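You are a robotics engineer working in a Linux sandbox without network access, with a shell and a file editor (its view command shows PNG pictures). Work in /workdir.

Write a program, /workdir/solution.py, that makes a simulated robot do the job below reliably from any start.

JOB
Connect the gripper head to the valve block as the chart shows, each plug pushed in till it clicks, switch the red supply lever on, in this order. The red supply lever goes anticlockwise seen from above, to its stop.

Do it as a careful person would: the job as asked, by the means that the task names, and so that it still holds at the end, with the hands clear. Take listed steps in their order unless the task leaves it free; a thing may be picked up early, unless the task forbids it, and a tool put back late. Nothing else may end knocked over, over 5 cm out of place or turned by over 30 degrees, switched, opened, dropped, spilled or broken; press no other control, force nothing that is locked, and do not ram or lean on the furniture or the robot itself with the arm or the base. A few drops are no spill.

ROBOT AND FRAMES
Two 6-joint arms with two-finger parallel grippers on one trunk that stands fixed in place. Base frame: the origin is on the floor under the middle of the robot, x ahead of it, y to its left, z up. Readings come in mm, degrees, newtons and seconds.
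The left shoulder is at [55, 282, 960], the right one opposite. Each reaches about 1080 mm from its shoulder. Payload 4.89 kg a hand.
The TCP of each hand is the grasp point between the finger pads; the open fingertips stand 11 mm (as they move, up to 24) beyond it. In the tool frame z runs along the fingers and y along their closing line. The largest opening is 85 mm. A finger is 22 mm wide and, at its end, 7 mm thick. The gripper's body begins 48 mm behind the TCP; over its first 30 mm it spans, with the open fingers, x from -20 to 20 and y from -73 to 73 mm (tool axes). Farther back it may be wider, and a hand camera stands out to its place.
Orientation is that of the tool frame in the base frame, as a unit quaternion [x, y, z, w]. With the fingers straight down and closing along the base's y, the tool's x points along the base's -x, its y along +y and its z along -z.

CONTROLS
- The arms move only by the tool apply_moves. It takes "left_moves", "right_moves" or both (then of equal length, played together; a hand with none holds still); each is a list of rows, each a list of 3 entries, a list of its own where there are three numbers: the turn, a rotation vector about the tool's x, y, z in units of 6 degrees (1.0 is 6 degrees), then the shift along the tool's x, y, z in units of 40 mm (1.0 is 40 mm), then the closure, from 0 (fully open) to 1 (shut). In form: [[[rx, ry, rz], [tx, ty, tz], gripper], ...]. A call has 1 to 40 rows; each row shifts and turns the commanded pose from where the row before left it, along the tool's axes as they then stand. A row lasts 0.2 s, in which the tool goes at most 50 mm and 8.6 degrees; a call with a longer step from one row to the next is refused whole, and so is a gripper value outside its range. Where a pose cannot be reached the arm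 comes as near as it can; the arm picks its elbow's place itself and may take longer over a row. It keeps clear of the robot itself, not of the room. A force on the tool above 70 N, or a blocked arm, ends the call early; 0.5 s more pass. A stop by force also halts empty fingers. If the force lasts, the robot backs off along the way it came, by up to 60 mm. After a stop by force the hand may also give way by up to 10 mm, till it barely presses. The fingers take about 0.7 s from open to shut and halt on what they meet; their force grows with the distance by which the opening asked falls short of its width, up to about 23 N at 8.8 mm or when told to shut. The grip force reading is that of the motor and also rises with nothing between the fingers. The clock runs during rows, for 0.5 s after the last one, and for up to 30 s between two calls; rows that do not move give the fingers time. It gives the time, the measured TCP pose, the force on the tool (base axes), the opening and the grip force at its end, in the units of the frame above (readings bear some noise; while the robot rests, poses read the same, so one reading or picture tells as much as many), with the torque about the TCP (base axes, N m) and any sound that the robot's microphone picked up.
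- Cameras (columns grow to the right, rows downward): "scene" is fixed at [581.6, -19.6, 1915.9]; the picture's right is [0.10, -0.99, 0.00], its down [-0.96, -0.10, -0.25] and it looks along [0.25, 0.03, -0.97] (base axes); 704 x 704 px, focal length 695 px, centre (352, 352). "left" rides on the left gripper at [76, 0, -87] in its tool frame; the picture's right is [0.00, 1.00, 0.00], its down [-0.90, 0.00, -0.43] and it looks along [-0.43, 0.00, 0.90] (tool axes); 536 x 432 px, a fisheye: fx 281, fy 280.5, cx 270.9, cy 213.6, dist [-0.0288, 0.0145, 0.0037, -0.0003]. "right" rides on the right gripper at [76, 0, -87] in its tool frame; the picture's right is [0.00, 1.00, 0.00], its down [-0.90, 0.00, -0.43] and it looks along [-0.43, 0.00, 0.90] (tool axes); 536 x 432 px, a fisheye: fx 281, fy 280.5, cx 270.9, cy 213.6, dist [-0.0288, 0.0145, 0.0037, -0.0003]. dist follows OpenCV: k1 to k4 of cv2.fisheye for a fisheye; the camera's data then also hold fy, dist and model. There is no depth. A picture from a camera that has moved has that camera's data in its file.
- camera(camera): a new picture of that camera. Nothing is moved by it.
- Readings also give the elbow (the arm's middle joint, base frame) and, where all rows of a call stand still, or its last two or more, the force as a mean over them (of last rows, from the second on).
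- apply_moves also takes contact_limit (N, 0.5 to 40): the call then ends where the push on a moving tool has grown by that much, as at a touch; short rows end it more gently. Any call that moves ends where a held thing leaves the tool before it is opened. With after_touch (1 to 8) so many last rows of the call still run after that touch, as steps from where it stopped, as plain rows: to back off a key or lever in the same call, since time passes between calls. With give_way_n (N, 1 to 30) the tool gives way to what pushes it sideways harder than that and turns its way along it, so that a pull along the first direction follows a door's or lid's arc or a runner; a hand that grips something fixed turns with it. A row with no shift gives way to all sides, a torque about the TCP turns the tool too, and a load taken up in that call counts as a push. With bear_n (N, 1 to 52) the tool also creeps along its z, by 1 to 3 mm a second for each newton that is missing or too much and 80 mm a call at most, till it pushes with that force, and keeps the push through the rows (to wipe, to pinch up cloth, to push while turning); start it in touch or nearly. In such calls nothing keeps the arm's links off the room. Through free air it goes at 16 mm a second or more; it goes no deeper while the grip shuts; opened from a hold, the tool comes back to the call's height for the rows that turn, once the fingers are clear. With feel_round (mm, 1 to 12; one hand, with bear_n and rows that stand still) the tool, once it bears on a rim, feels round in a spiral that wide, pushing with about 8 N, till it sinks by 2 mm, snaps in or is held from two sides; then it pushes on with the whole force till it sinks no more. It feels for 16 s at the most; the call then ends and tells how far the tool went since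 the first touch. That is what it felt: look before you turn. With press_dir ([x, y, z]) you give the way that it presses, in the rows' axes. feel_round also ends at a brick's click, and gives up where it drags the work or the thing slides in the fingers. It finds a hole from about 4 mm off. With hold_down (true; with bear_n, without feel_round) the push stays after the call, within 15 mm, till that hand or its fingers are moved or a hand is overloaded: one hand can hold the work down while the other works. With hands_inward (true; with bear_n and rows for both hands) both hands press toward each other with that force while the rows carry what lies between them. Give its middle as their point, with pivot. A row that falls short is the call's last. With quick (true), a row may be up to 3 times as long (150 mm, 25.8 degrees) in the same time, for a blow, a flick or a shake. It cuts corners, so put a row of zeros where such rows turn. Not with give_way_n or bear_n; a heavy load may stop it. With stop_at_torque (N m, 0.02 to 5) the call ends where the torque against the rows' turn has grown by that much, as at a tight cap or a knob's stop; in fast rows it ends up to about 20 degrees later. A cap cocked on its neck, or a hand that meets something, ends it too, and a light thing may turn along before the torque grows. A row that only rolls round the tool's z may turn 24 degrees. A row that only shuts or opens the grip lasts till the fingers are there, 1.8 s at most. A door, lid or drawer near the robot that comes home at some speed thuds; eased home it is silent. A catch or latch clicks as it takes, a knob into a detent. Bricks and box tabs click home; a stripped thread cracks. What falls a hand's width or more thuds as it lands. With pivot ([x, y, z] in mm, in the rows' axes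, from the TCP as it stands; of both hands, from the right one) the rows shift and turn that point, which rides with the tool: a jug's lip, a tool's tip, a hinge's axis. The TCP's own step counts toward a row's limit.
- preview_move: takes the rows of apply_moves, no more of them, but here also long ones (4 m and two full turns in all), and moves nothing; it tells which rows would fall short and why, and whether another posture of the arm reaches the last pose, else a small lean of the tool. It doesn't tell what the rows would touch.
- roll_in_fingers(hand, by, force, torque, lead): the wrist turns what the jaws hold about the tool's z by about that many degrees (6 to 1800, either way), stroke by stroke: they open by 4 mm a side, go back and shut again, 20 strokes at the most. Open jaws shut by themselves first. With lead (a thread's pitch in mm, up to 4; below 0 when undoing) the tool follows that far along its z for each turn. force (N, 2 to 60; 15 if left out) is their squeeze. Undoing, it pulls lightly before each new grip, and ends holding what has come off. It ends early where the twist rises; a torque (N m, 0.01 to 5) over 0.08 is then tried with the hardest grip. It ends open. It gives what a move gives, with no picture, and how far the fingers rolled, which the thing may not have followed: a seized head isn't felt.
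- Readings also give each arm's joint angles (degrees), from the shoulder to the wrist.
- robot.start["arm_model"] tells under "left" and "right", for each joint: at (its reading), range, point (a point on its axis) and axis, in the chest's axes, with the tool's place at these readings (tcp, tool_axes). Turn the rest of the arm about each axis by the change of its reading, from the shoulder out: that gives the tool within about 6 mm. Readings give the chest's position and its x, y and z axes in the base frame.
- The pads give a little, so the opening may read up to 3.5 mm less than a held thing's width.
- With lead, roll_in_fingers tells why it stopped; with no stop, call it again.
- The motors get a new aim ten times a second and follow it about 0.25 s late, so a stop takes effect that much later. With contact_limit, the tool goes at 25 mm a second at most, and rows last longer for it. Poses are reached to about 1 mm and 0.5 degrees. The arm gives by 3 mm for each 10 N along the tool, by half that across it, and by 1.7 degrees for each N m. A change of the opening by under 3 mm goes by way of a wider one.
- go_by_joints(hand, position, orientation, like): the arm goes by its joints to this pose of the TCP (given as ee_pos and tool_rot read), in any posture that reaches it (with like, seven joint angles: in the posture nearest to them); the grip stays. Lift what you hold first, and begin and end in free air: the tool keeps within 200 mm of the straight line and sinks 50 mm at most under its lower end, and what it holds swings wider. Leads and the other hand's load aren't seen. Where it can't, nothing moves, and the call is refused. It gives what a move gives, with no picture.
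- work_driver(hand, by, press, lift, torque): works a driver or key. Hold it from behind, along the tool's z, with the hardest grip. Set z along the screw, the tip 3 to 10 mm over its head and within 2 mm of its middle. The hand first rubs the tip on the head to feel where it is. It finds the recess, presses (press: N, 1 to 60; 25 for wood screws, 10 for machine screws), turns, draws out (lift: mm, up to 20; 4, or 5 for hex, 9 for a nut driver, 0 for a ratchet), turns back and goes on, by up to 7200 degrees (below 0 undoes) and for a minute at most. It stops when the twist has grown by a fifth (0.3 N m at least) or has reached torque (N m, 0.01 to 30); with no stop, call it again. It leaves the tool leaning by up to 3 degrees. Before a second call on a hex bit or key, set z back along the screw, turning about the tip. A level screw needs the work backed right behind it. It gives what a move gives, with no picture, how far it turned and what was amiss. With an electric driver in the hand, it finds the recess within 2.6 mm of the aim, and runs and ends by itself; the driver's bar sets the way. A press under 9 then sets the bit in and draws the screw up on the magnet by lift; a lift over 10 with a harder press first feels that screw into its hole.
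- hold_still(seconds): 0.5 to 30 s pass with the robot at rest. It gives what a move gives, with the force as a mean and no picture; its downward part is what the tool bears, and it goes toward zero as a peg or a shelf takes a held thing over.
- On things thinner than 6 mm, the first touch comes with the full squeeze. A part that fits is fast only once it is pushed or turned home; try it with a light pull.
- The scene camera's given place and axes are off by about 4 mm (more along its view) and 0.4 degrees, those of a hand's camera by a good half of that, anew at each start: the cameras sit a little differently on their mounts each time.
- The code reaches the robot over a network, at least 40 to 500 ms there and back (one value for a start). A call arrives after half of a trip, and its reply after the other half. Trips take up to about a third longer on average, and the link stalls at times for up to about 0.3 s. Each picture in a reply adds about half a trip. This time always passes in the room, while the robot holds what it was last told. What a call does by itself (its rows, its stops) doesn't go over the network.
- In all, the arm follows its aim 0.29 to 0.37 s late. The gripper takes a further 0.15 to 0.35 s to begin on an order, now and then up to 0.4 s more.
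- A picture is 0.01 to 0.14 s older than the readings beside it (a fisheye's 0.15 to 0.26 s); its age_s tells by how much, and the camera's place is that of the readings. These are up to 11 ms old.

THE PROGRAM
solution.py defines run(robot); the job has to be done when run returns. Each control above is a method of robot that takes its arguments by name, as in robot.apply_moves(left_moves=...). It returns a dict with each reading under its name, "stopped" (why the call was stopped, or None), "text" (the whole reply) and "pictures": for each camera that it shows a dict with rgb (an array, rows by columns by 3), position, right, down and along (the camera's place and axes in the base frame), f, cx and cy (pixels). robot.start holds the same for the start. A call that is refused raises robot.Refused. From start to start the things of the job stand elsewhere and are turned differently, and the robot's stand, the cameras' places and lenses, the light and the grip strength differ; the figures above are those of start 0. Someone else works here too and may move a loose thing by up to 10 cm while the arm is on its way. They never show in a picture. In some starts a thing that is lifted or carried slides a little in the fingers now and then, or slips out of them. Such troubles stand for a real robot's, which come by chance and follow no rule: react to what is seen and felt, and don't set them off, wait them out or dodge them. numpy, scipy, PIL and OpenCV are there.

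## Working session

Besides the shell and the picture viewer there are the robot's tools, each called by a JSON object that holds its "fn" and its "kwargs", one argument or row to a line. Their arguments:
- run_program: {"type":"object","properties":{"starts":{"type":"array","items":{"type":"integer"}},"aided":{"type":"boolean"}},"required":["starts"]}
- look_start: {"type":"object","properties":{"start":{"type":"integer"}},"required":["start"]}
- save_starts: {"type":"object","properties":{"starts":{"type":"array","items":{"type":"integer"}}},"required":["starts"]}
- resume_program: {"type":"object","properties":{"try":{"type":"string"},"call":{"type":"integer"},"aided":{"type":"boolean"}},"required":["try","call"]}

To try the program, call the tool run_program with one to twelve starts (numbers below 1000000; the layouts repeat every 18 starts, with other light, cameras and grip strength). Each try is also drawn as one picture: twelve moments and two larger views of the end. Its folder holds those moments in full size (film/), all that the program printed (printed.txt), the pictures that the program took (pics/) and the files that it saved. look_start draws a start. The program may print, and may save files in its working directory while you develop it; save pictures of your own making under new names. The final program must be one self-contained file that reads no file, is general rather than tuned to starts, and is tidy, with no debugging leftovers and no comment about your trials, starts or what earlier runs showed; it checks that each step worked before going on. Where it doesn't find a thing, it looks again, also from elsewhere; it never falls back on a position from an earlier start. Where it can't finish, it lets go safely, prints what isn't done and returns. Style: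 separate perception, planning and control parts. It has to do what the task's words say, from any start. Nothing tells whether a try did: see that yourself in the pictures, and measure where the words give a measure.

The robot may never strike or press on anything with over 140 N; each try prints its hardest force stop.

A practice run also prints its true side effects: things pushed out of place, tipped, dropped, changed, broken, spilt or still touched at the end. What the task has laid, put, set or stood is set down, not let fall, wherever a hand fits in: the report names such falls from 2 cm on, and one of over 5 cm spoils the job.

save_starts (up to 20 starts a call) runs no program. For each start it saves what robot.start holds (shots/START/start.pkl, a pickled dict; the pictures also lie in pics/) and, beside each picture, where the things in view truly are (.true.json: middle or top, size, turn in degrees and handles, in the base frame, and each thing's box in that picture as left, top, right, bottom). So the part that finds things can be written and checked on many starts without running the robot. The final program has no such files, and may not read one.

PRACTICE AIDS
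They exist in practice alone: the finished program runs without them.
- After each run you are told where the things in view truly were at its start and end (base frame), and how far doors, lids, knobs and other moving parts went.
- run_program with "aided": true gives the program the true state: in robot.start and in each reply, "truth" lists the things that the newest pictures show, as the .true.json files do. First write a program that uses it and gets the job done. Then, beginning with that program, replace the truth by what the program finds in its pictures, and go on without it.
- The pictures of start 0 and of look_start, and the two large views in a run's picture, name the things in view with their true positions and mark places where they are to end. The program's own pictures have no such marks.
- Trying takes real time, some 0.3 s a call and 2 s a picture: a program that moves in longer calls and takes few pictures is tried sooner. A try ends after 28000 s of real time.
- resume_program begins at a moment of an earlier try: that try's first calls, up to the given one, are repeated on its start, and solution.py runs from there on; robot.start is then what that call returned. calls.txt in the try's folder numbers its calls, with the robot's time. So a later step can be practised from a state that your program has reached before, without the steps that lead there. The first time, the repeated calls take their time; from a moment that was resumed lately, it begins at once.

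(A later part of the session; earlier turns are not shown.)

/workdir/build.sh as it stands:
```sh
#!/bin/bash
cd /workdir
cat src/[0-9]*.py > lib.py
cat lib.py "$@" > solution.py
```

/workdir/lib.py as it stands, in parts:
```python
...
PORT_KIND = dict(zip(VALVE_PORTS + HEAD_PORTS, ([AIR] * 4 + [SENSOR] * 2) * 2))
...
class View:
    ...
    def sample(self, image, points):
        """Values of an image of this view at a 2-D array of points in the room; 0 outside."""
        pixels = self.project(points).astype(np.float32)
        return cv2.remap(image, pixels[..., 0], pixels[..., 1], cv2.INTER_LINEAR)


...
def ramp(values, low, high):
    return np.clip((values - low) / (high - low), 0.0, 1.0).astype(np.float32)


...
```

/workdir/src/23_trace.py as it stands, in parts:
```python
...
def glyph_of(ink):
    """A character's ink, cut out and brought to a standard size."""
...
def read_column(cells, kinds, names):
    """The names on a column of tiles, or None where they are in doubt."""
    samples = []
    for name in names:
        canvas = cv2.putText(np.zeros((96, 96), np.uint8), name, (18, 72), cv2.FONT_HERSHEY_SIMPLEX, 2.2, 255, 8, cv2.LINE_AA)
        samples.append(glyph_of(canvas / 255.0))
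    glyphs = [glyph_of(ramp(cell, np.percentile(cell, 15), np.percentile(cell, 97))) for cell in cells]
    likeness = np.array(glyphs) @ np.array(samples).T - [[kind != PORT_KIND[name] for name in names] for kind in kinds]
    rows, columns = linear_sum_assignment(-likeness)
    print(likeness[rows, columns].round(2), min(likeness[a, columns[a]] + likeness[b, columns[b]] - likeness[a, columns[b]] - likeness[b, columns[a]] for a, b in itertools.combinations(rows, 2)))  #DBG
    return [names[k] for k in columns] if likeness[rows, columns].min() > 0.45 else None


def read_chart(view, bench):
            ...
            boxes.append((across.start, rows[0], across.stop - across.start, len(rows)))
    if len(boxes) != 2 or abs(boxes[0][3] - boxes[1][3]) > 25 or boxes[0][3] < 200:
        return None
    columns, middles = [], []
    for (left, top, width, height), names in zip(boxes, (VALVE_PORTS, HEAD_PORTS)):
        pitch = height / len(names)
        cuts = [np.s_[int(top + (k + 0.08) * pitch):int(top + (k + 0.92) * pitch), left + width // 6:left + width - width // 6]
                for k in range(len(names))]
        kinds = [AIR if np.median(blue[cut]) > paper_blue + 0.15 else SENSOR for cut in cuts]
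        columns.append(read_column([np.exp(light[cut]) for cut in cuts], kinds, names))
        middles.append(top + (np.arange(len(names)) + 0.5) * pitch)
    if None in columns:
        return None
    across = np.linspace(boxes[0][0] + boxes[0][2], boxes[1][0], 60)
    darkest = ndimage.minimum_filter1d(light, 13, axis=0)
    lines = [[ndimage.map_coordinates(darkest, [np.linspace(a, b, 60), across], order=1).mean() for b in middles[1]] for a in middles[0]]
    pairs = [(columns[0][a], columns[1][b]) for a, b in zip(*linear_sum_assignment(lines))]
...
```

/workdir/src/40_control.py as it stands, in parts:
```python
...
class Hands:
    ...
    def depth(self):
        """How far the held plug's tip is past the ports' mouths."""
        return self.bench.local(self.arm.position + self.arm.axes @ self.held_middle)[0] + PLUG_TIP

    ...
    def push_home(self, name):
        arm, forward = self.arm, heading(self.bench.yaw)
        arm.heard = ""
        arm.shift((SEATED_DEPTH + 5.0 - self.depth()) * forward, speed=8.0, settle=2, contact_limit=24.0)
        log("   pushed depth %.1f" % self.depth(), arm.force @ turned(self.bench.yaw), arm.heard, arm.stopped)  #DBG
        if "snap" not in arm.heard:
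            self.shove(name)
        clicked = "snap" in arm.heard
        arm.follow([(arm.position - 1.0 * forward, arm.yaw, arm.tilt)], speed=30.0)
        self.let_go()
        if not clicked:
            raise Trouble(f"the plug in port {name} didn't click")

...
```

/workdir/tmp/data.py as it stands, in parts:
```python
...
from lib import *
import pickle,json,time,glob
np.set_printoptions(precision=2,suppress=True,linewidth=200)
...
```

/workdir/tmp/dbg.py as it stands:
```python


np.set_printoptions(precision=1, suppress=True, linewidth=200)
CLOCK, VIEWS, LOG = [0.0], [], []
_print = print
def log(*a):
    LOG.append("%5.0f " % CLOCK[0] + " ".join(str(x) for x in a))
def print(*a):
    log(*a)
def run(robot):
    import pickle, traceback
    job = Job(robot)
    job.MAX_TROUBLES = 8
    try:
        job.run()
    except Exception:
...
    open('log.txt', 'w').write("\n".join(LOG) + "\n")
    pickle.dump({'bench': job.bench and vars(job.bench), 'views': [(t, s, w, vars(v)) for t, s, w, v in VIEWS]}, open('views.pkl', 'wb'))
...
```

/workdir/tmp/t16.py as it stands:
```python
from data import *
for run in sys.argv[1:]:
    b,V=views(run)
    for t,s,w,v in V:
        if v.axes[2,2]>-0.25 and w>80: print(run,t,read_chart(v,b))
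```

```bash
cd /workdir && python - <<'E'
s=open('src/23_trace.py').read()
i=s.index('    samples = []'); j=s.index('    rows, columns = linear_sum_assignment(-likeness)')
s=s[:i]+'''    def sample(name, font):
        return glyph_of(cv2.putText(np.zeros((96, 96), np.uint8), name, (18, 72), font, 2.2, 255, 8, cv2.LINE_AA) / 255.0)

    samples = np.array([[sample(name, font) for name in names] for font in (cv2.FONT_HERSHEY_SIMPLEX, cv2.FONT_HERSHEY_COMPLEX)])
    glyphs = np.array([glyph_of(ramp(cell, np.percentile(cell, 15), np.percentile(cell, 97))) for cell in cells])
    likeness = (samples @ glyphs.T).max(axis=0).T - [[kind != PORT_KIND[name] for name in names] for kind in kinds]
'''+s[j:]
s=s.replace("    print(likeness[rows, columns].round(2)","    log(likeness[rows, columns].round(2)")
open('src/23_trace.py','w').write(s)
s=open('src/40_control.py').read()
s=s.replace("SEATED_DEPTH + 5.0 - self.depth()","SEATED_DEPTH + 4.5 - self.depth()").replace("arm.heard, arm.stopped)","arm.heard, bool(arm.stopped))")
open('src/40_control.py','w').write(s)
s=open('tmp/data.py').read()
s=s.replace("import pickle,json","import lib; lib.log=print\nimport pickle,json")
open('tmp/data.py','w').write(s)
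E
./build.sh tmp/dbg.py; cd tmp; python t16.py 007_start0 007_start2 007_start10 007_start13 | cut -c1-60 | paste - - - | head -20; python -c "import cv2;print(cv2.__version__)"
```

```text
[0.85 0.87 0.84 0.86 0.89 0.9 ] 0.16183054	[0.73 0.86 0.94 0.97 0.79 0.86] 0.34007728	007_start0 72.4 [('1', 'B'), ('2', 'D'), ('3', 'A'), ('4', '
[0.84 0.79 0.84 0.87 0.84 0.88] 0.10254538	[0.74 0.84 0.92 0.92 0.82 0.83] 0.3786087	007_start0 78.5 [('1', 'B'), ('2', 'D'), ('3', 'A'), ('4', '
[0.86 0.81 0.88 0.86 0.91 0.93] 0.15980792	[0.63 0.82 0.92 0.93 0.8  0.83] 0.28373766	007_start0 83.8 [('1', 'B'), ('2', 'D'), ('3', 'A'), ('4', '
[0.84 0.8  0.86 0.85 0.89 0.91] 0.11937666	[0.71 0.86 0.93 0.95 0.84 0.85] 0.30313307	007_start0 96.1 [('1', 'B'), ('2', 'D'), ('3', 'A'), ('4', '
[0.8  0.74 0.82 0.83 0.79 0.88] 0.08501816	[-0.37  0.84  0.91  0.94  0.81  0.83] 0.32707036	007_start0 101.0 None
[0.85 0.86 0.89 0.87 0.89 0.92] 0.13928568	[0.67 0.82 0.93 0.93 0.82 0.83] 0.31473333	007_start0 106.9 [('1', 'B'), ('2', 'D'), ('3', 'A'), ('4', 
[0.83 0.81 0.87 0.88 0.88 0.9 ] 0.14360744	[0.79 0.91 0.93 0.94 0.82 0.85] 0.34179974	007_start0 114.4 [('1', 'B'), ('2', 'D'), ('3', 'A'), ('4', 
[0.92 0.92 0.87 0.84 0.88 0.96] 0.16639698	[0.86 0.96 0.93 0.97 0.88 0.92] 0.36335444	007_start2 63.1 [('1', 'B'), ('2', 'D'), ('3', 'A'), ('4', '
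[0.94 0.91 0.89 0.86 0.88 0.95] 0.14512193	[0.8  0.96 0.93 0.96 0.9  0.91] 0.3585894	007_start2 65.0 [('1', 'B'), ('2', 'D'), ('3', 'A'), ('4', '
[0.9  0.91 0.85 0.84 0.9  0.94] 0.14981842	[0.86 0.96 0.93 0.96 0.86 0.9 ] 0.3572443	007_start10 59.3 [('1', 'B'), ('2', 'D'), ('3', 'A'), ('4', 
[0.87 0.85 0.86 0.86 0.85 0.93] 0.1237579	[0.76 0.9  0.94 0.95 0.86 0.91] 0.35030955	007_start13 70.0 [('1', 'B'), ('2', 'D'), ('3', 'A'), ('4', 
4.12.0
```

```bash
cd /workdir && python - <<'E'
s=open('src/23_trace.py').read()
i=s.index('    def sample(name, font)'); j=s.index('    rows, columns = linear_sum_assignment(-likeness)')
s=s[:i]+'''    def sample(name):
        font = cv2.FONT_HERSHEY_COMPLEX if name == "1" else cv2.FONT_HERSHEY_SIMPLEX
        return glyph_of(cv2.putText(np.zeros((96, 96), np.uint8), name, (18, 72), font, 2.2, 255, 8, cv2.LINE_AA) / 255.0)

    samples = np.array([sample(name) for name in names])
    glyphs = np.array([glyph_of(ramp(cell, np.percentile(cell, 15), np.percentile(cell, 97))) for cell in cells])
    likeness = glyphs @ samples.T - [[kind != PORT_KIND[name] for name in names] for kind in kinds]
'''+s[j:]
s=s.replace("np.median(blue[cut]) > paper_blue + 0.15","np.percentile(blue[cut], 70) > paper_blue + 0.12").replace(".min() > 0.45",".min() > 0.55")
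open('src/23_trace.py','w').write(s)
E
./build.sh tmp/dbg.py; cd tmp; python t16.py 007_start0 007_start2 | cut -c1-45 | paste - - - | head -20
```

```text
[0.85 0.87 0.8  0.85 0.89 0.88] 0.24018604	[0.73 0.86 0.94 0.97 0.79 0.86] 0.34007728	007_start0 72.4 [('1', 'B'), ('2', 'D'), ('3'
[0.84 0.79 0.8  0.86 0.82 0.87] 0.1807667	[0.74 0.84 0.92 0.92 0.82 0.83] 0.3786087	007_start0 78.5 [('1', 'B'), ('2', 'D'), ('3'
[0.86 0.81 0.81 0.86 0.91 0.93] 0.26396692	[0.63 0.82 0.92 0.93 0.8  0.83] 0.28373766	007_start0 83.8 [('1', 'B'), ('2', 'D'), ('3'
[0.84 0.8  0.83 0.84 0.88 0.89] 0.18929619	[0.71 0.86 0.93 0.95 0.84 0.85] 0.30313307	007_start0 96.1 [('1', 'B'), ('2', 'D'), ('3'
[0.8  0.74 0.81 0.82 0.75 0.85] 0.11218691	[0.63 0.84 0.91 0.94 0.81 0.83] 0.32707036	007_start0 101.0 [('1', 'B'), ('2', 'D'), ('3
[0.85 0.86 0.8  0.86 0.89 0.92] 0.22165585	[0.67 0.82 0.93 0.93 0.82 0.83] 0.31473333	007_start0 106.9 [('1', 'B'), ('2', 'D'), ('3
[0.83 0.81 0.83 0.87 0.86 0.89] 0.21202993	[0.79 0.91 0.93 0.94 0.82 0.85] 0.34179974	007_start0 114.4 [('1', 'B'), ('2', 'D'), ('3
[0.92 0.92 0.81 0.84 0.88 0.96] 0.2645719	[0.86 0.96 0.93 0.97 0.88 0.92] 0.36335444	007_start2 63.1 [('1', 'B'), ('2', 'D'), ('3'
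[0.94 0.91 0.81 0.86 0.88 0.95] 0.25188798	[0.8  0.96 0.93 0.96 0.9  0.91] 0.3585894	007_start2 65.0 [('1', 'B'), ('2', 'D'), ('3'
```

{"fn": "run_program", "kwargs": {
  "starts": [0,1,2,7,10,16]
}}

```text
start 0: the program ran to its end; ended at 720 s after 317 calls; force stops 0; side effects: none; picture: runs/008_start0/film.png
truly, at the start (base frame, mm): blue air line middle [668.0, 420.0, 728.0]; air coupling middle [812.0, 366.0, 737.0], turned -117.0 degrees; air coupling middle [735.0, 370.0, 737.0], turned -117.0 degrees; blue air line middle [843.0, 243.0, 733.0]; air coupling middle [996.0, 253.0, 737.0], turned -91.0 degrees; air coupling middle [926.0, 223.0, 737.0], turned -91.0 degrees; blue air line middle [680.0, 275.0, 734.0]; air coupling middle [817.0, 206.0, 737.0], turned -122.0 degrees; air coupling middle [741.0, 216.0, 737.0], turned -121.0 degrees; blue air line middle [869.0, -387.0, 733.0]; air coupling middle [934.0, -333.0, 737.0], turned -62.0 degrees; air coupling middle [1011.0, -328.0, 737.0], turned -62.0 degrees; grey sensor lead middle [912.0, -274.0, 733.0]; sensor plug middle [988.0, -221.0, 737.0], turned -115.0 degrees; sensor plug middle [1038.0, -279.0, 737.0], turned -115.0 degrees; grey sensor lead middle [686.0, -464.0, 733.0]
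truly, at the end (base frame, mm): blue air line middle [688.0, -9.0, 770.0]; air coupling middle [788.0, 111.0, 740.0], turned -54.0 degrees; air coupling middle [802.0, -55.0, 775.0], turned -91.0 degrees; blue air line middle [706.0, 46.0, 756.0]; air coupling middle [802.0, -89.0, 775.0], turned -90.0 degrees; air coupling middle [802.0, 165.0, 774.0], turned 89.0 degrees; blue air line middle [701.0, -18.0, 757.0]; air coupling middle [802.0, -123.0, 775.0], turned -92.0 degrees; air coupling middle [802.0, 63.0, 775.0], turned -90.0 degrees; blue air line middle [737.0, -18.0, 751.0]; air coupling middle [802.0, -157.0, 775.0], turned -90.0 degrees; air coupling middle [802.0, 131.0, 775.0], turned -89.0 degrees; grey sensor lead middle [912.0, -274.0, 733.0]; sensor plug middle [988.0, -221.0, 737.0], turned -115.0 degrees; sensor plug middle [1038.0, -279.0, 737.0], turned -115.0 degrees; grey sensor lead middle [738.0, -85.0, 759.0]
719.3 8   719 Not done: ports 3 6 E are empty and the supply is off.

start 1: the program ran to its end; ended at 676 s after 347 calls; force stops 0; side effects: none; picture: runs/008_start1/film.png
truly, at the start (base frame, mm): blue air line middle [806.0, 286.0, 733.0]; air coupling middle [960.0, 275.0, 737.0], turned -99.0 degrees; air coupling middle [886.0, 255.0, 737.0], turned -99.0 degrees; blue air line middle [940.0, 140.0, 733.0]; air coupling middle [1065.0, 222.0, 737.0], turned -53.0 degrees; air coupling middle [1028.0, 155.0, 737.0], turned -53.0 degrees; blue air line middle [680.0, 116.0, 732.0]; air coupling middle [833.0, 109.0, 737.0], turned -97.0 degrees; air coupling middle [760.0, 87.0, 737.0], turned -97.0 degrees; blue air line middle [890.0, -405.0, 734.0]; air coupling middle [977.0, -392.0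, 737.0], turned -89.0 degrees; air coupling middle [1039.0, -407.0, 737.0], turned -84.0 degrees; grey sensor lead middle [907.0, -431.0, 739.0]; sensor plug middle [977.0, -465.0, 737.0], turned 75.0 degrees; sensor plug middle [1046.0, -499.0, 738.0], turned 59.0 degrees; grey sensor lead middle [785.0, -559.0, 733.0]
truly, at the end (base frame, mm): blue air line middle [759.0, -134.0, 755.0]; air coupling middle [852.0, -37.0, 775.0], turned -90.0 degrees; air coupling middle [852.0, -223.0, 775.0], turned -90.0 degrees; blue air line middle [775.0, -55.0, 767.0]; air coupling middle [852.0, -3.0, 775.0], turned 90.0 degrees; air coupling middle [852.0, -155.0, 775.0], turned -90.0 degrees; blue air line middle [771.0, -55.0, 755.0]; air coupling middle [852.0, -189.0, 775.0], turned -91.0 degrees; air coupling middle [852.0, 65.0, 775.0], turned -90.0 degrees; blue air line middle [776.0, -114.0, 750.0]; air coupling middle [852.0, -257.0, 775.0], turned -91.0 degrees; air coupling middle [852.0, 31.0, 775.0], turned -90.0 degrees; grey sensor lead middle [775.0, -181.0, 760.0]; sensor plug middle [852.0, -105.0, 775.0], turned -90.0 degrees; sensor plug middle [852.0, -291.0, 775.0], turned -90.0 degrees; grey sensor lead middle [758.0, -207.0, 757.0]
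676.0 2   676 Done: all leads are connected and the supply is on.

start 2: the program ran to its end; ended at 750 s after 388 calls; force stops 0; side effects: none; picture: runs/008_start2/film.png
truly, at the start (base frame, mm): blue air line middle [356.0, 141.0, 733.0]; air coupling middle [478.0, 234.0, 737.0], turned -57.0 degrees; air coupling middle [436.0, 170.0, 737.0], turned -57.0 degrees; blue air line middle [530.0, 184.0, 733.0]; air coupling middle [629.0, 302.0, 737.0], turned -45.0 degrees; air coupling middle [602.0, 231.0, 737.0], turned -45.0 degrees; blue air line middle [620.0, 136.0, 734.0]; air coupling middle [718.0, 229.0, 737.0], turned -30.0 degrees; air coupling middle [710.0, 153.0, 737.0], turned -30.0 degrees; blue air line middle [983.0, -242.0, 733.0]; air coupling middle [1003.0, -160.0, 737.0], turned -26.0 degrees; air coupling middle [1062.0, -110.0, 737.0], turned -26.0 degrees; grey sensor lead middle [889.0, -421.0, 733.0]; sensor plug middle [928.0, -345.0, 737.0], turned -40.0 degrees; sensor plug middle [996.0, -311.0, 737.0], turned -39.0 degrees; grey sensor lead middle [993.0, -441.0, 733.0]
truly, at the end (base frame, mm): blue air line middle [624.0, -89.0, 764.0]; air coupling middle [771.0, -132.0, 775.0], turned -45.0 degrees; air coupling middle [592.0, 47.0, 775.0], turned 135.0 degrees; blue air line middle [653.0, -140.0, 757.0]; air coupling middle [616.0, 23.0, 775.0], turned -45.0 degrees; air coupling middle [819.0, -180.0, 775.0], turned 135.0 degrees; blue air line middle [685.0, -168.0, 761.0]; air coupling middle [664.0, -25.0, 775.0], turned -45.0 degrees; air coupling middle [795.0, -156.0, 775.0], turned 133.0 degrees; blue air line middle [625.0, -133.0, 759.0]; air coupling middle [747.0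, -108.0, 775.0], turned -45.0 degrees; air coupling middle [640.0, -1.0, 775.0], turned -45.0 degrees; grey sensor lead middle [734.0, -182.0, 761.0]; sensor plug middle [688.0, -49.0, 775.0], turned -45.0 degrees; sensor plug middle [867.0, -229.0, 775.0], turned -46.0 degrees; grey sensor lead middle [692.0, -205.0, 752.0]
750.3 2   750 Done: all leads are connected and the supply is on.

start 7: the program ran to its end; ended at 868 s after 443 calls; force stops 1, the hardest at 70 N; side effects: none; picture: runs/008_start7/film.png
truly, at the start (base frame, mm): blue air line middle [741.0, 369.0, 733.0]; air coupling middle [894.0, 388.0, 737.0], turned -88.0 degrees; air coupling middle [825.0, 353.0, 737.0], turned -88.0 degrees; blue air line middle [895.0, 396.0, 733.0]; air coupling middle [1040.0, 344.0, 737.0], turned -115.0 degrees; air coupling middle [963.0, 345.0, 737.0], turned -113.0 degrees; blue air line middle [717.0, 272.0, 733.0]; air coupling middle [866.0, 310.0, 737.0], turned -80.0 degrees; air coupling middle [803.0, 268.0, 737.0], turned -80.0 degrees; blue air line middle [948.0, -189.0, 735.0]; air coupling middle [1017.0, -125.0, 737.0], turned -119.0 degrees; air coupling middle [1063.0, -186.0, 737.0], turned -119.0 degrees; grey sensor lead middle [858.0, -330.0, 733.0]; sensor plug middle [940.0, -308.0, 737.0], turned -85.0 degrees; sensor plug middle [1012.0, -333.0, 737.0], turned -88.0 degrees; grey sensor lead middle [847.0, -375.0, 733.0]
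truly, at the end (base frame, mm): blue air line middle [807.0, 81.0, 754.0]; air coupling middle [852.0, -5.0, 775.0], turned -90.0 degrees; air coupling middle [851.0, 147.0, 775.0], turned -90.0 degrees; blue air line middle [761.0, 37.0, 758.0]; air coupling middle [852.0, 181.0, 775.0], turned -90.0 degrees; air coupling middle [852.0, -107.0, 775.0], turned 89.0 degrees; blue air line middle [755.0, 78.0, 750.0]; air coupling middle [852.0, 215.0, 775.0], turned -90.0 degrees; air coupling middle [852.0, -39.0, 775.0], turned -90.0 degrees; blue air line middle [750.0, -3.0, 760.0]; air coupling middle [852.0, 113.0, 775.0], turned -90.0 degrees; air coupling middle [851.0, -73.0, 775.0], turned -90.0 degrees; grey sensor lead middle [744.0, -34.0, 754.0]; sensor plug middle [852.0, 45.0, 775.0], turned -90.0 degrees; sensor plug middle [852.0, -141.0, 775.0], turned -90.0 degrees; grey sensor lead middle [758.0, -59.0, 752.0]
867.6 5   868 Done: all leads are connected and the supply is on.

start 10: the program ran to its end; ended at 726 s after 370 calls; force stops 0; side effects: none; picture: runs/008_start10/film.png
truly, at the start (base frame, mm): blue air line middle [931.0, 504.0, 732.0]; air coupling middle [1082.0, 475.0, 737.0], turned -106.0 degrees; air coupling middle [1006.0, 465.0, 737.0], turned -106.0 degrees; blue air line middle [761.0, 445.0, 733.0]; air coupling middle [910.0, 407.0, 737.0], turned -109.0 degrees; air coupling middle [834.0, 400.0, 737.0], turned -109.0 degrees; blue air line middle [711.0, 393.0, 733.0]; air coupling middle [860.0, 355.0, 737.0], turned -109.0 degrees; air coupling middle [784.0, 348.0, 737.0], turned -109.0 degrees; blue air line middle [689.0, -147.0, 733.0]; air coupling middle [774.0, -143.0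, 737.0], turned -100.0 degrees; air coupling middle [838.0, -185.0, 737.0], turned -100.0 degrees; grey sensor lead middle [933.0, -164.0, 736.0]; sensor plug middle [1014.0, -170.0, 737.0], turned -117.0 degrees; sensor plug middle [1063.0, -229.0, 737.0], turned -117.0 degrees; grey sensor lead middle [870.0, -238.0, 733.0]
truly, at the end (base frame, mm): blue air line middle [762.0, 72.0, 755.0]; air coupling middle [852.0, 163.0, 775.0], turned -90.0 degrees; air coupling middle [852.0, -23.0, 775.0], turned -90.0 degrees; blue air line middle [754.0, 130.0, 752.0]; air coupling middle [852.0, 265.0, 775.0], turned -90.0 degrees; air coupling middle [852.0, 11.0, 775.0], turned -90.0 degrees; blue air line middle [768.0, 88.0, 750.0]; air coupling middle [852.0, -57.0, 775.0], turned -90.0 degrees; air coupling middle [852.0, 231.0, 775.0], turned 90.0 degrees; blue air line middle [758.0, 128.0, 762.0]; air coupling middle [852.0, 197.0, 775.0], turned -90.0 degrees; air coupling middle [852.0, 45.0, 775.0], turned 89.0 degrees; grey sensor lead middle [775.0, 6.0, 774.0]; sensor plug middle [852.0, -91.0, 776.0], turned 90.0 degrees; sensor plug middle [852.0, 95.0, 775.0], turned 89.0 degrees; grey sensor lead middle [755.0, 10.0, 753.0]
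726.0 3   726 Done: all leads are connected and the supply is on.

start 16: the program ran to its end; ended at 547 s after 302 calls; force stops 0; side effects: none; picture: runs/008_start16/film.png
truly, at the start (base frame, mm): blue air line middle [340.0, 144.0, 732.0]; air coupling middle [469.0, 228.0, 737.0], turned -62.0 degrees; air coupling middle [422.0, 167.0, 737.0], turned -62.0 degrees; blue air line middle [376.0, 71.0, 733.0]; air coupling middle [509.0, 149.0, 737.0], turned -64.0 degrees; air coupling middle [459.0, 91.0, 737.0], turned -64.0 degrees; blue air line middle [673.0, 88.0, 787.0]; air coupling middle [717.0, 189.0, 737.0], turned -14.0 degrees; air coupling middle [731.0, 114.0, 737.0], turned -14.0 degrees; blue air line middle [967.0, -345.0, 733.0]; air coupling middle [991.0, -271.0, 737.0], turned -9.0 degrees; air coupling middle [1032.0, -207.0, 737.0], turned -9.0 degrees; grey sensor lead middle [962.0, -252.0, 733.0]; sensor plug middle [979.0, -169.0, 737.0], turned -24.0 degrees; sensor plug middle [1037.0, -118.0, 737.0], turned -24.0 degrees; grey sensor lead middle [955.0, -500.0, 733.0]
truly, at the end (base frame, mm): blue air line middle [616.0, -96.0, 758.0]; air coupling middle [771.0, -132.0, 775.0], turned -45.0 degrees; air coupling middle [592.0, 47.0, 775.0], turned -45.0 degrees; blue air line middle [659.0, -144.0, 748.0]; air coupling middle [616.0, 23.0, 774.0], turned -45.0 degrees; air coupling middle [819.0, -180.0, 775.0], turned -45.0 degrees; blue air line middle [526.0, -66.0, 736.0]; air coupling middle [455.0, 74.0, 737.0], turned 61.0 degrees; air coupling middle [626.0, -16.0, 737.0], turned -11.0 degrees; blue air line middle [654.0, -135.0, 758.0]; air coupling middle [664.0, -25.0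, 775.0], turned -36.0 degrees; air coupling middle [795.0, -157.0, 775.0], turned -45.0 degrees; grey sensor lead middle [962.0, -252.0, 733.0]; sensor plug middle [979.0, -169.0, 737.0], turned -24.0 degrees; sensor plug middle [1037.0, -118.0, 737.0], turned -25.0 degrees; grey sensor lead middle [721.0, -207.0, 759.0]
547.4 8   547 Not done: ports 3 6 A E are empty and the supply is off.
```

```bash
cd /workdir; cat > tmp/lg.sh <<'E'
#!/bin/bash
# lg.sh run from to
awk -v a=$2 -v b=$3 '$1>=a && $1<=b' /workdir/runs/$1/log.txt | grep -v "edge \|candidate.*False.* -\?0.0[0-9]$" | sed 's/np.float64//g; s/array//g; s/  */ /g' | cut -c1-150
E
chmod +x tmp/lg.sh; for i in 0 1 2 7 10 16; do echo "== $i"; grep -h "Trouble\|drag\|lever\|shoved\|ended early" runs/008_start$i/log.txt | sed 's/  */ /g' | cut -c1-130; done; grep -h " port " runs/008_start1/log.txt | head -12
```

```text
== 0
 200 Trouble: the plug has slipped in the fingers
 528 ended early: stopped in row 4 (left hand): the held thing left the tool; the commanded pose is now the measured one [728.3 37
 528 Trouble: the left arm's move ended early: stopped in row 4 (left hand): the held thing left the tool; the commanded pose is n
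 555 ended early: stopped in row 9 (left hand): the held thing left the tool; the commanded pose is now the measured one [804.6 36
 555 Trouble: the left arm's move ended early: stopped in row 9 (left hand): the held thing left the tool; the commanded pose is n
 658 shoved [10.9 0.9 -1.1] [0.4 0.6 0.2] False
 664 Trouble: the plug in port 3 didn't click
 674 Trouble: the plug doesn't lie as it seemed to
 687 Trouble: the plug doesn't lie as it seemed to
 698 Trouble: the plug doesn't lie as it seemed to
 711 Trouble: the plug doesn't lie as it seemed to
== 1
 474 Trouble: the plug has slipped in the fingers
 541 shoved [11.3 -1.4 2.3] [ 0.3 -0.1 -0.1] False
 545 Trouble: the plug in port 3 didn't click
 657 lever at -87.5
 668 lever [ 56.5 33.1 128.3] [ 1. -1.8 0. ] heard: snapheard: click True
 671 lever at 0.0
== 2
 415 Trouble: the plug doesn't lie as it seemed to
 537 shoved [ 1.6 -0.6 -2.6] [-26.7 0.7 -0.2] heard: snap False
 554 Trouble: the plug doesn't lie as it seemed to
 600 drag Grasp(side='right', plug=Plug(kind='air line', centre=array([ 97.6, -283.3, 7. ]), yaw=np.float64(15.520563460187617), m
 732 lever at -88.0
 742 lever [ 57.2 33. 128.6] [ 1.1 -6.6 -2.8] heard: click True
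 746 lever at 0.5
== 7
 532 drag Grasp(side='right', plug=Plug(kind='air line', centre=array([ 91.8, -245.8, 7. ]), yaw=np.float64(60.657432124606714), m
 595 drag Grasp(side='right', plug=Plug(kind='air line', centre=array([ -32. , -280.2, 7. ]), yaw=np.float64(23.13873056216488), m
 624 Trouble: the plug doesn't lie as it seemed to
 638 Trouble: the plug doesn't lie as it seemed to
 661 Trouble: the plug has slipped in the fingers
 676 Trouble: the plug doesn't lie as it seemed to
 787 Trouble: the plug doesn't find its way into port 4
 848 lever at -88.5
 859 lever [ 54.5 33. 127.4] [-0.7 -1.3 0. ] heard: snapheard: click True
 863 lever at -1.0
== 10
 409 Trouble: the plug doesn't lie as it seemed to
 570 shoved [10.2 0.2 -0.3] [ 0.5 -0. -0.1] False
 574 Trouble: the plug in port E didn't click
 597 Trouble: the plug has slipped in the fingers
 706 lever at -88.5
 718 lever [ 56.7 34.9 133.8] [ -5.2 -15.6 0.6] heard: snapheard: click False
 722 lever at 0.0
== 16
 216 Trouble: the plug doesn't lie as it seemed to
 360 shoved [ 1.4 -1. -1.7] [-24.7 2. 2.1] heard: snap False
 420 Trouble: the plug doesn't lie as it seemed to
 433 Trouble: the plug doesn't lie as it seemed to
 445 Trouble: the plug doesn't lie as it seemed to
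 460 Trouble: the plug doesn't lie as it seemed to
 472 Trouble: the plug doesn't lie as it seemed to
 485 Trouble: the plug doesn't lie as it seemed to
 537 shoved [10.1 -0.6 -1.4] [ 0.1 -0.4 -0.3] False
 541 Trouble: the plug in port 3 didn't click
  545 Trouble: the plug in port 3 didn't click
  638    port A [0.9 0.7 0. ] 2 0.02
  638    port B [ 0.7 -0.1  0. ] -1 0.03
  638    port C [ 0.4 -0.3  0. ] 0 0.04
  638    port D [ 0.8 -0.3  0. ] -1 0.03
  638    port E [ 1.5 -0.3  0. ] -1 0.03
  638    port F [ 1.6 -0.3  0. ] -1 0.03
  648    port 1 [ 0.6 -0.9  0. ] -1 0.03
  648    port 2 [ 0.5 -0.4  0. ] 0 0.03
  648    port 3 [-0.  -0.3  0. ] -1 0.03
  648    port 4 [ 0.7 -0.5  0. ] 0 0.03
  648    port 5 [ 0.5 -0.4  0. ] 0 0.02
```

```bash
cd /workdir && tmp/lg.sh 008_start0 520 720 | head -70
```

```text
 524 lowered [ 0.4 -0.7 0. ] [ 0.2 0.1 -0.1] None
 526 shut 13.5 [-0.8 -0.6 -0.1]
 528 ended early: stopped in row 4 (left hand): the held thing left the tool; the commanded pose is now the measured one [728.3 375.1 801.8] [728.4 37
 528 Trouble: the left arm's move ended early: stopped in row 4 (left hand): the held thing left the tool; the commanded pose is now the measured one
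 539 LEAD A left [ -2. 396.6 7. ] yaw -28 tilt 10 twist 0 cost 0.5 Q [-105. 240. 7.] plugs 4
 543 hover (([ 1.2, -0.9, 0. ]), 2, (0.03)) 0.3
 548 lowered [ 0.6 -0.3 0.4] [-0.6 -0.4 -0.9] None
 550 shut 13.6 [-0.5 -0.2 -0.2]
 552 in hand 13.6 -1.5
 555 ended early: stopped in row 9 (left hand): the held thing left the tool; the commanded pose is now the measured one [804.6 365.2 903.7] [ 805. 30
 555 Trouble: the left arm's move ended early: stopped in row 9 (left hand): the held thing left the tool; the commanded pose is now the measured one
 566 LEAD A left [-76.1 405.1 7. ] yaw -36 tilt 0 twist 0 cost 2.3 Q [-105. 240. 7.] plugs 4
 571 hover (([ 0.5, -0.5, 0. ]), 0, (0.03)) 2.6
 576 lowered [-0.3 0.3 -1. ] [0.4 0. 0.1] None
 579 shut 14.4 [-0.3 -0.1 -0.2]
 581 in hand 14.4 -0.5
 599 in hand 13.4 0.25
 606 probe 0 0 depth 3.0 [-3.8 2.5 0.1] False
 609 pushed depth 12.5 [-15. 5. 2.7] heard: snap False
 614 Port A: clicked in.
 617 candidate [-99.4 202.9 7. ] 71 True [ True] 3.09
 617 END 3 left [-99.4 202.9 7. ] yaw 71 tilt 10 twist 0 cost 1.4
 623 hover (([0.3, 0.9, 0. ]), -1, (0.03)) 2.4
 628 lowered [-0. 0.7 -1.3] [-0.6 0.2 0.1] None
 633 shut 13.5 [-0.1 -0.4 -0.4]
 635 in hand 13.5 0.5
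 640 in hand 13.5 -0.25
 645 probe 0 0 depth 3.5 [-3.2 -0.1 -0.7] False
 648 pushed depth 4.2 [-3.6 0.5 1.3] True
 658 shoved [10.9 0.9 -1.1] [0.4 0.6 0.2] False
 664 Trouble: the plug in port 3 didn't click
 669 candidate [-23.5 141.8 7. ] 32 True [ True] 3.02
 669 END 3 left [-23.5 141.8 7. ] yaw 32 tilt 40 twist -24 cost 13.0
 674 hover (([4.2, 0.3, 0. ]), 16, (0.1)) None
 674 Trouble: the plug doesn't lie as it seemed to
 682 candidate [-23.3 141.1 7. ] 30 True [ True] 3.20
 682 END 3 left [-23.3 141.1 7. ] yaw 30 tilt 40 twist -24 cost 17.7
 687 hover (([4.5, 0.7, 0. ]), 16, (0.1)) None
 687 Trouble: the plug doesn't lie as it seemed to
 694 candidate [-23.7 140.8 7. ] 29 True [ True] 3.20
 694 END 3 left [-23.7 140.8 7. ] yaw 29 tilt 40 twist -24 cost 20.6
 698 hover (([4.7, 1. , 0. ]), 19, (0.1)) None
 698 Trouble: the plug doesn't lie as it seemed to
 706 candidate [-23.7 141.5 7. ] 31 True [ True] 3.20
 706 END 3 left [-23.7 141.5 7. ] yaw 31 tilt 40 twist -24 cost 23.0
 711 hover (([4.9, 0.5, 0. ]), 16, (0.09)) None
 711 Trouble: the plug doesn't lie as it seemed to
 719 Not done: ports 3 6 E are empty and the supply is off.
```

```bash
cd /workdir && cat src/10_geometry.py && cat build.sh && cat tmp/dbg.py
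```

```text
"""Hook a gripper head up to a valve block as the chart shows, then switch the supply on.

Lengths are in mm, angles in degrees, forces in N.  The "bench" frame has its origin on the
table top between the two blocks, in the plane of the port mouths; x points into the ports,
y to the left and z up.
"""
import copy
import itertools
from dataclasses import dataclass

import cv2
import numpy as np
from scipy import ndimage
from scipy.optimize import least_squares, linear_sum_assignment, minimize
from scipy.spatial.transform import Rotation

# ======================================================================================
# Shapes of the parts
# ======================================================================================

AIR, SENSOR = "air line", "sensor lead"
VALVE_PORTS, HEAD_PORTS = "123456", "ABCDEF"
PORT_Y = dict(zip(VALVE_PORTS + HEAD_PORTS, np.r_[195:24:-34, -25:-196:-34].astype(float)))
PORT_KIND = dict(zip(VALVE_PORTS + HEAD_PORTS, ([AIR] * 4 + [SENSOR] * 2) * 2))
PORT_Z = 45.0
BAR_Z = 86.0
LEVER_PIVOT = np.array([30.0, 52.0, 108.0])

# Boxes in the bench frame, as (low corner, high corner).
BLOCK_BOXES = [((-4, -219, 0), (104, 219, 5)), ((2, -213, 0), (34, 213, 87)),
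               ((34, -205, 0), (90, 208, 94)), ((85, 40, 0), (112, 75, 70)),
               ((18, 5, 86), (42, 70, 117))]
CHART_BOXES = [((212, -228, 115), (300, 228, 400)), ((228, 170, 0), (280, 215, 120)),
               ((228, -215, 0), (280, -170, 120))]
WALL_BOX = ((340, -1500, -500), (500, 1500, 1500))
TABLE_LOW, TABLE_HIGH = np.array([-216.0, -447.0]), np.array([336.0, 440.0])
CHART_FOOT, CHART_LEAN = np.array([215.0, 0.0, 120.0]), 14.0

# Along a plug's axis, from its middle: strain relief, coloured body, collar, pin.
PLUG_TAIL, BODY_REAR, BODY_FRONT, COLLAR_FRONT, PLUG_TIP = -24.0, -14.0, 2.0, 11.0, 24.0
PLUG_RADIUS = 7.0
CABLE_RADIUS = 2.0
SEATED_DEPTH = 12.0
LEAD_LENGTH = 410.0

FINGER_REACH, FINGER_HALF_WIDTH, FINGER_THICKNESS, FULL_OPENING = 24.0, 11.0, 7.0, 85.0
CAMERA_IN_TOOL = np.array([76.0, 0.0, -87.0])
CAMERA_AXES_IN_TOOL = np.array([[0.0, -0.903, -0.43], [1.0, 0.0, 0.0], [0.0, -0.43, 0.903]])
UP = np.array([0.0, 0.0, 1.0])


# ======================================================================================
# Geometry
# ======================================================================================

def wrap(angle):
    return (angle + 180.0) % 360.0 - 180.0


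def heading(yaw):
    return np.array([np.cos(np.radians(yaw)), np.sin(np.radians(yaw)), 0.0])


def bearing(vector):
    return np.degrees(np.arctan2(vector[1], vector[0]))


def turned(yaw):
    return np.column_stack([heading(yaw), heading(yaw + 90.0), UP])


def tool_axes(yaw, tilt):
    """Fingers down, swung forward by tilt; the camera looks along yaw."""
    c, s = np.cos(np.radians(tilt)), np.sin(np.radians(tilt))
    return turned(yaw) @ np.array([[-c, 0.0, s], [0.0, 1.0, 0.0], [-s, 0.0, -c]])


def grid(*axes):
    return np.stack(np.meshgrid(*axes, indexing="ij"), axis=-1).astype(float)


def box_distance(points, boxes):
    gaps = [np.maximum(np.maximum(np.subtract(low, points), points - np.array(high)), 0.0)
            for low, high in boxes]
    return np.min([np.linalg.norm(gap, axis=-1) for gap in gaps], axis=0)


def hidden_by(boxes, eye, points):
    """Whether the line from the eye to each point passes through one of the boxes."""
    hidden = np.zeros(points.shape[:-1], bool)
    inverse = 1.0 / (points - eye + 1e-9)
    for low, high in boxes:
        a, b = (np.array(low) - eye) * inverse, (np.array(high) - eye) * inverse
        enter, leave = np.minimum(a, b).max(axis=-1), np.maximum(a, b).min(axis=-1)
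        hidden |= (enter < leave) & (enter < 1.0) & (leave > 0.0)
    return hidden


def edge_distance(points):
    """How far bench points lie inside the table's edge."""
    return np.minimum(points[..., :2] - TABLE_LOW, TABLE_HIGH - points[..., :2]).min(axis=-1)


def seated_boxes(names):
    return [((-SEATED_DEPTH + PLUG_TAIL, PORT_Y[n] - 9, PORT_Z - 9), (0, PORT_Y[n] + 9, PORT_Z + 9)) for n in names]


@dataclass
class Bench:
    origin: np.ndarray
    yaw: float

    def world(self, points):
        return np.asarray(points, float) @ turned(self.yaw).T + self.origin

    def local(self, points):
        return (np.asarray(points, float) - self.origin) @ turned(self.yaw)

    def port(self, name):
        return self.world([0.0, PORT_Y[name], PORT_Z])

    @property
    def table_z(self):
        return self.origin[2]


class View:
    """A picture with its camera model."""

    def __init__(self, picture):
        self.rgb = np.asarray(picture["rgb"])
        self.position = np.array(picture["position"], float)
        left, _, right = np.linalg.svd(np.array([picture[k] for k in ("right", "down", "along")], float).T)
        self.axes = left @ right
        self.focal = np.array([picture["f"], picture.get("fy", picture["f"])], float)
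        self.centre = np.array([picture["cx"], picture["cy"]], float)
        self.fisheye = picture.get("model") == "fisheye"
        self.dist = np.array(picture.get("dist", np.zeros(4)), float)[:4]

    def remounted(self, error):
        """The same view, with the camera shifted and turned in its own axes."""
        view = copy.copy(self)
        view.position = self.position + self.axes @ error[:3]
        view.axes = self.axes @ Rotation.from_rotvec(error[3:], degrees=True).as_matrix()
        return view

    def _stretch(self, angle):
        return np.polyval(np.r_[self.dist[::-1], 1.0], angle * angle)

    def project(self, points):
        q = (np.asarray(points, float) - self.position) @ self.axes
        if self.fisheye:
            radius = np.hypot(q[..., 0], q[..., 1]) + 1e-9
            angle = np.minimum(np.arctan2(radius, q[..., 2]), 1.5)
            scale = angle * self._stretch(angle) / radius
        else:
            scale = 1.0 / np.maximum(q[..., 2], 1e-3)
        return self.centre + self.focal * q[..., :2] * scale[..., None]

    def rays(self, pixels):
        xy = (np.asarray(pixels, float) - self.centre) / self.focal
        radius = np.linalg.norm(xy, axis=-1) + 1e-9
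        angle = radius if self.fisheye else np.arctan(radius)
        for _ in range(6 if self.fisheye else 0):
            angle = radius / self._stretch(angle)
        local = np.concatenate([xy * (np.sin(angle) / radius)[..., None], np.cos(angle)[..., None]], axis=-1)
        return local @ self.axes.T

    def at_height(self, pixels, z):
        rays = self.rays(pixels)
        return self.position + rays * ((z - self.position[2]) / np.minimum(rays[..., 2], -1e-3))[..., None]

    def sample(self, image, points):
        """Values of an image of this view at a 2-D array of points in the room; 0 outside."""
        pixels = self.project(points).astype(np.float32)
        return cv2.remap(image, pixels[..., 0], pixels[..., 1], cv2.INTER_LINEAR)


class Kinematics:
    """Reach of one arm, from the joint axes that the robot reports."""

    def __init__(self, start, side):
        model = start["arm_model"][side]
        points, axes = np.array(model["point"], float), np.array(model["axis"], float)
        chest = np.array(start["chest position"], float)
        tool_z = np.array(model["tool_axes"][2], float)
        wrist = points[5] + axes[5] * ((points[6] - points[5]) @ axes[5])
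        in_plane = lambda a, b: np.linalg.norm(np.cross(points[a] - points[b], axes[1]))
        self.base = chest + points[0]
        self.offset = (wrist - points[0]) @ axes[1]
        self.upper_arm, self.forearm = in_plane(3, 1), in_plane(4, 3)
        self.wrist_link = np.linalg.norm(wrist - points[5])
        self.tool_length = (np.array(model["tcp"]) - wrist) @ tool_z

    def posture(self, position, yaw, tilt):
        """Length in hand before the elbow is straight, and the last joint's turn from its middle."""
        axes = tool_axes(yaw, tilt)
        wrist = position - self.tool_length * axes[:, 2] - self.base
        plane = bearing(wrist) - np.degrees(np.arcsin(np.clip(self.offset / np.hypot(*wrist[:2]), -1, 1)))
        link = np.cross(axes[:, 2], heading(plane + 90.0))
        link /= np.linalg.norm(link)
        spare = self.upper_arm + self.forearm - np.linalg.norm(wrist - self.wrist_link * link - self.offset * heading(plane + 90.0))
        roll = np.degrees(np.arctan2(-link @ axes[:, 1], -link @ axes[:, 0]))
        return spare, (yaw - plane) + wrap(roll - (yaw - plane))

    def reaches(self, position, yaw, tilt, margin=8.0):
        spare, roll = self.posture(position, yaw, tilt)
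        return spare > margin and abs(roll) < 170.0

    def nearest(self, position, yaw, tilt, margin=4.0):
        """The position, drawn in towards the shoulder as far as its reach needs."""
        position = np.array(position, float)
        for _ in range(8):
            spare = self.posture(position, yaw, tilt)[0]
            if spare >= margin:
                break
            position -= (margin + 0.5 - spare) * heading(bearing(position - self.base))
        return position
#!/bin/bash
cd /workdir
cat src/[0-9]*.py > lib.py
cat lib.py "$@" > solution.py


np.set_printoptions(precision=1, suppress=True, linewidth=200)
CLOCK, VIEWS, LOG = [0.0], [], []
_print = print
def log(*a):
    LOG.append("%5.0f " % CLOCK[0] + " ".join(str(x) for x in a))
def print(*a):
    log(*a)
def run(robot):
    import pickle, traceback
    job = Job(robot)
    job.MAX_TROUBLES = 8
    try:
        job.run()
    except Exception:
        log(traceback.format_exc()); _print(traceback.format_exc()[-200:])
    open('log.txt', 'w').write("\n".join(LOG) + "\n")
    pickle.dump({'bench': job.bench and vars(job.bench), 'views': [(t, s, w, vars(v)) for t, s, w, v in VIEWS]}, open('views.pkl', 'wb'))
    _print(CLOCK[0], sum('Trouble' in l for l in LOG), LOG[-1][-90:])
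```

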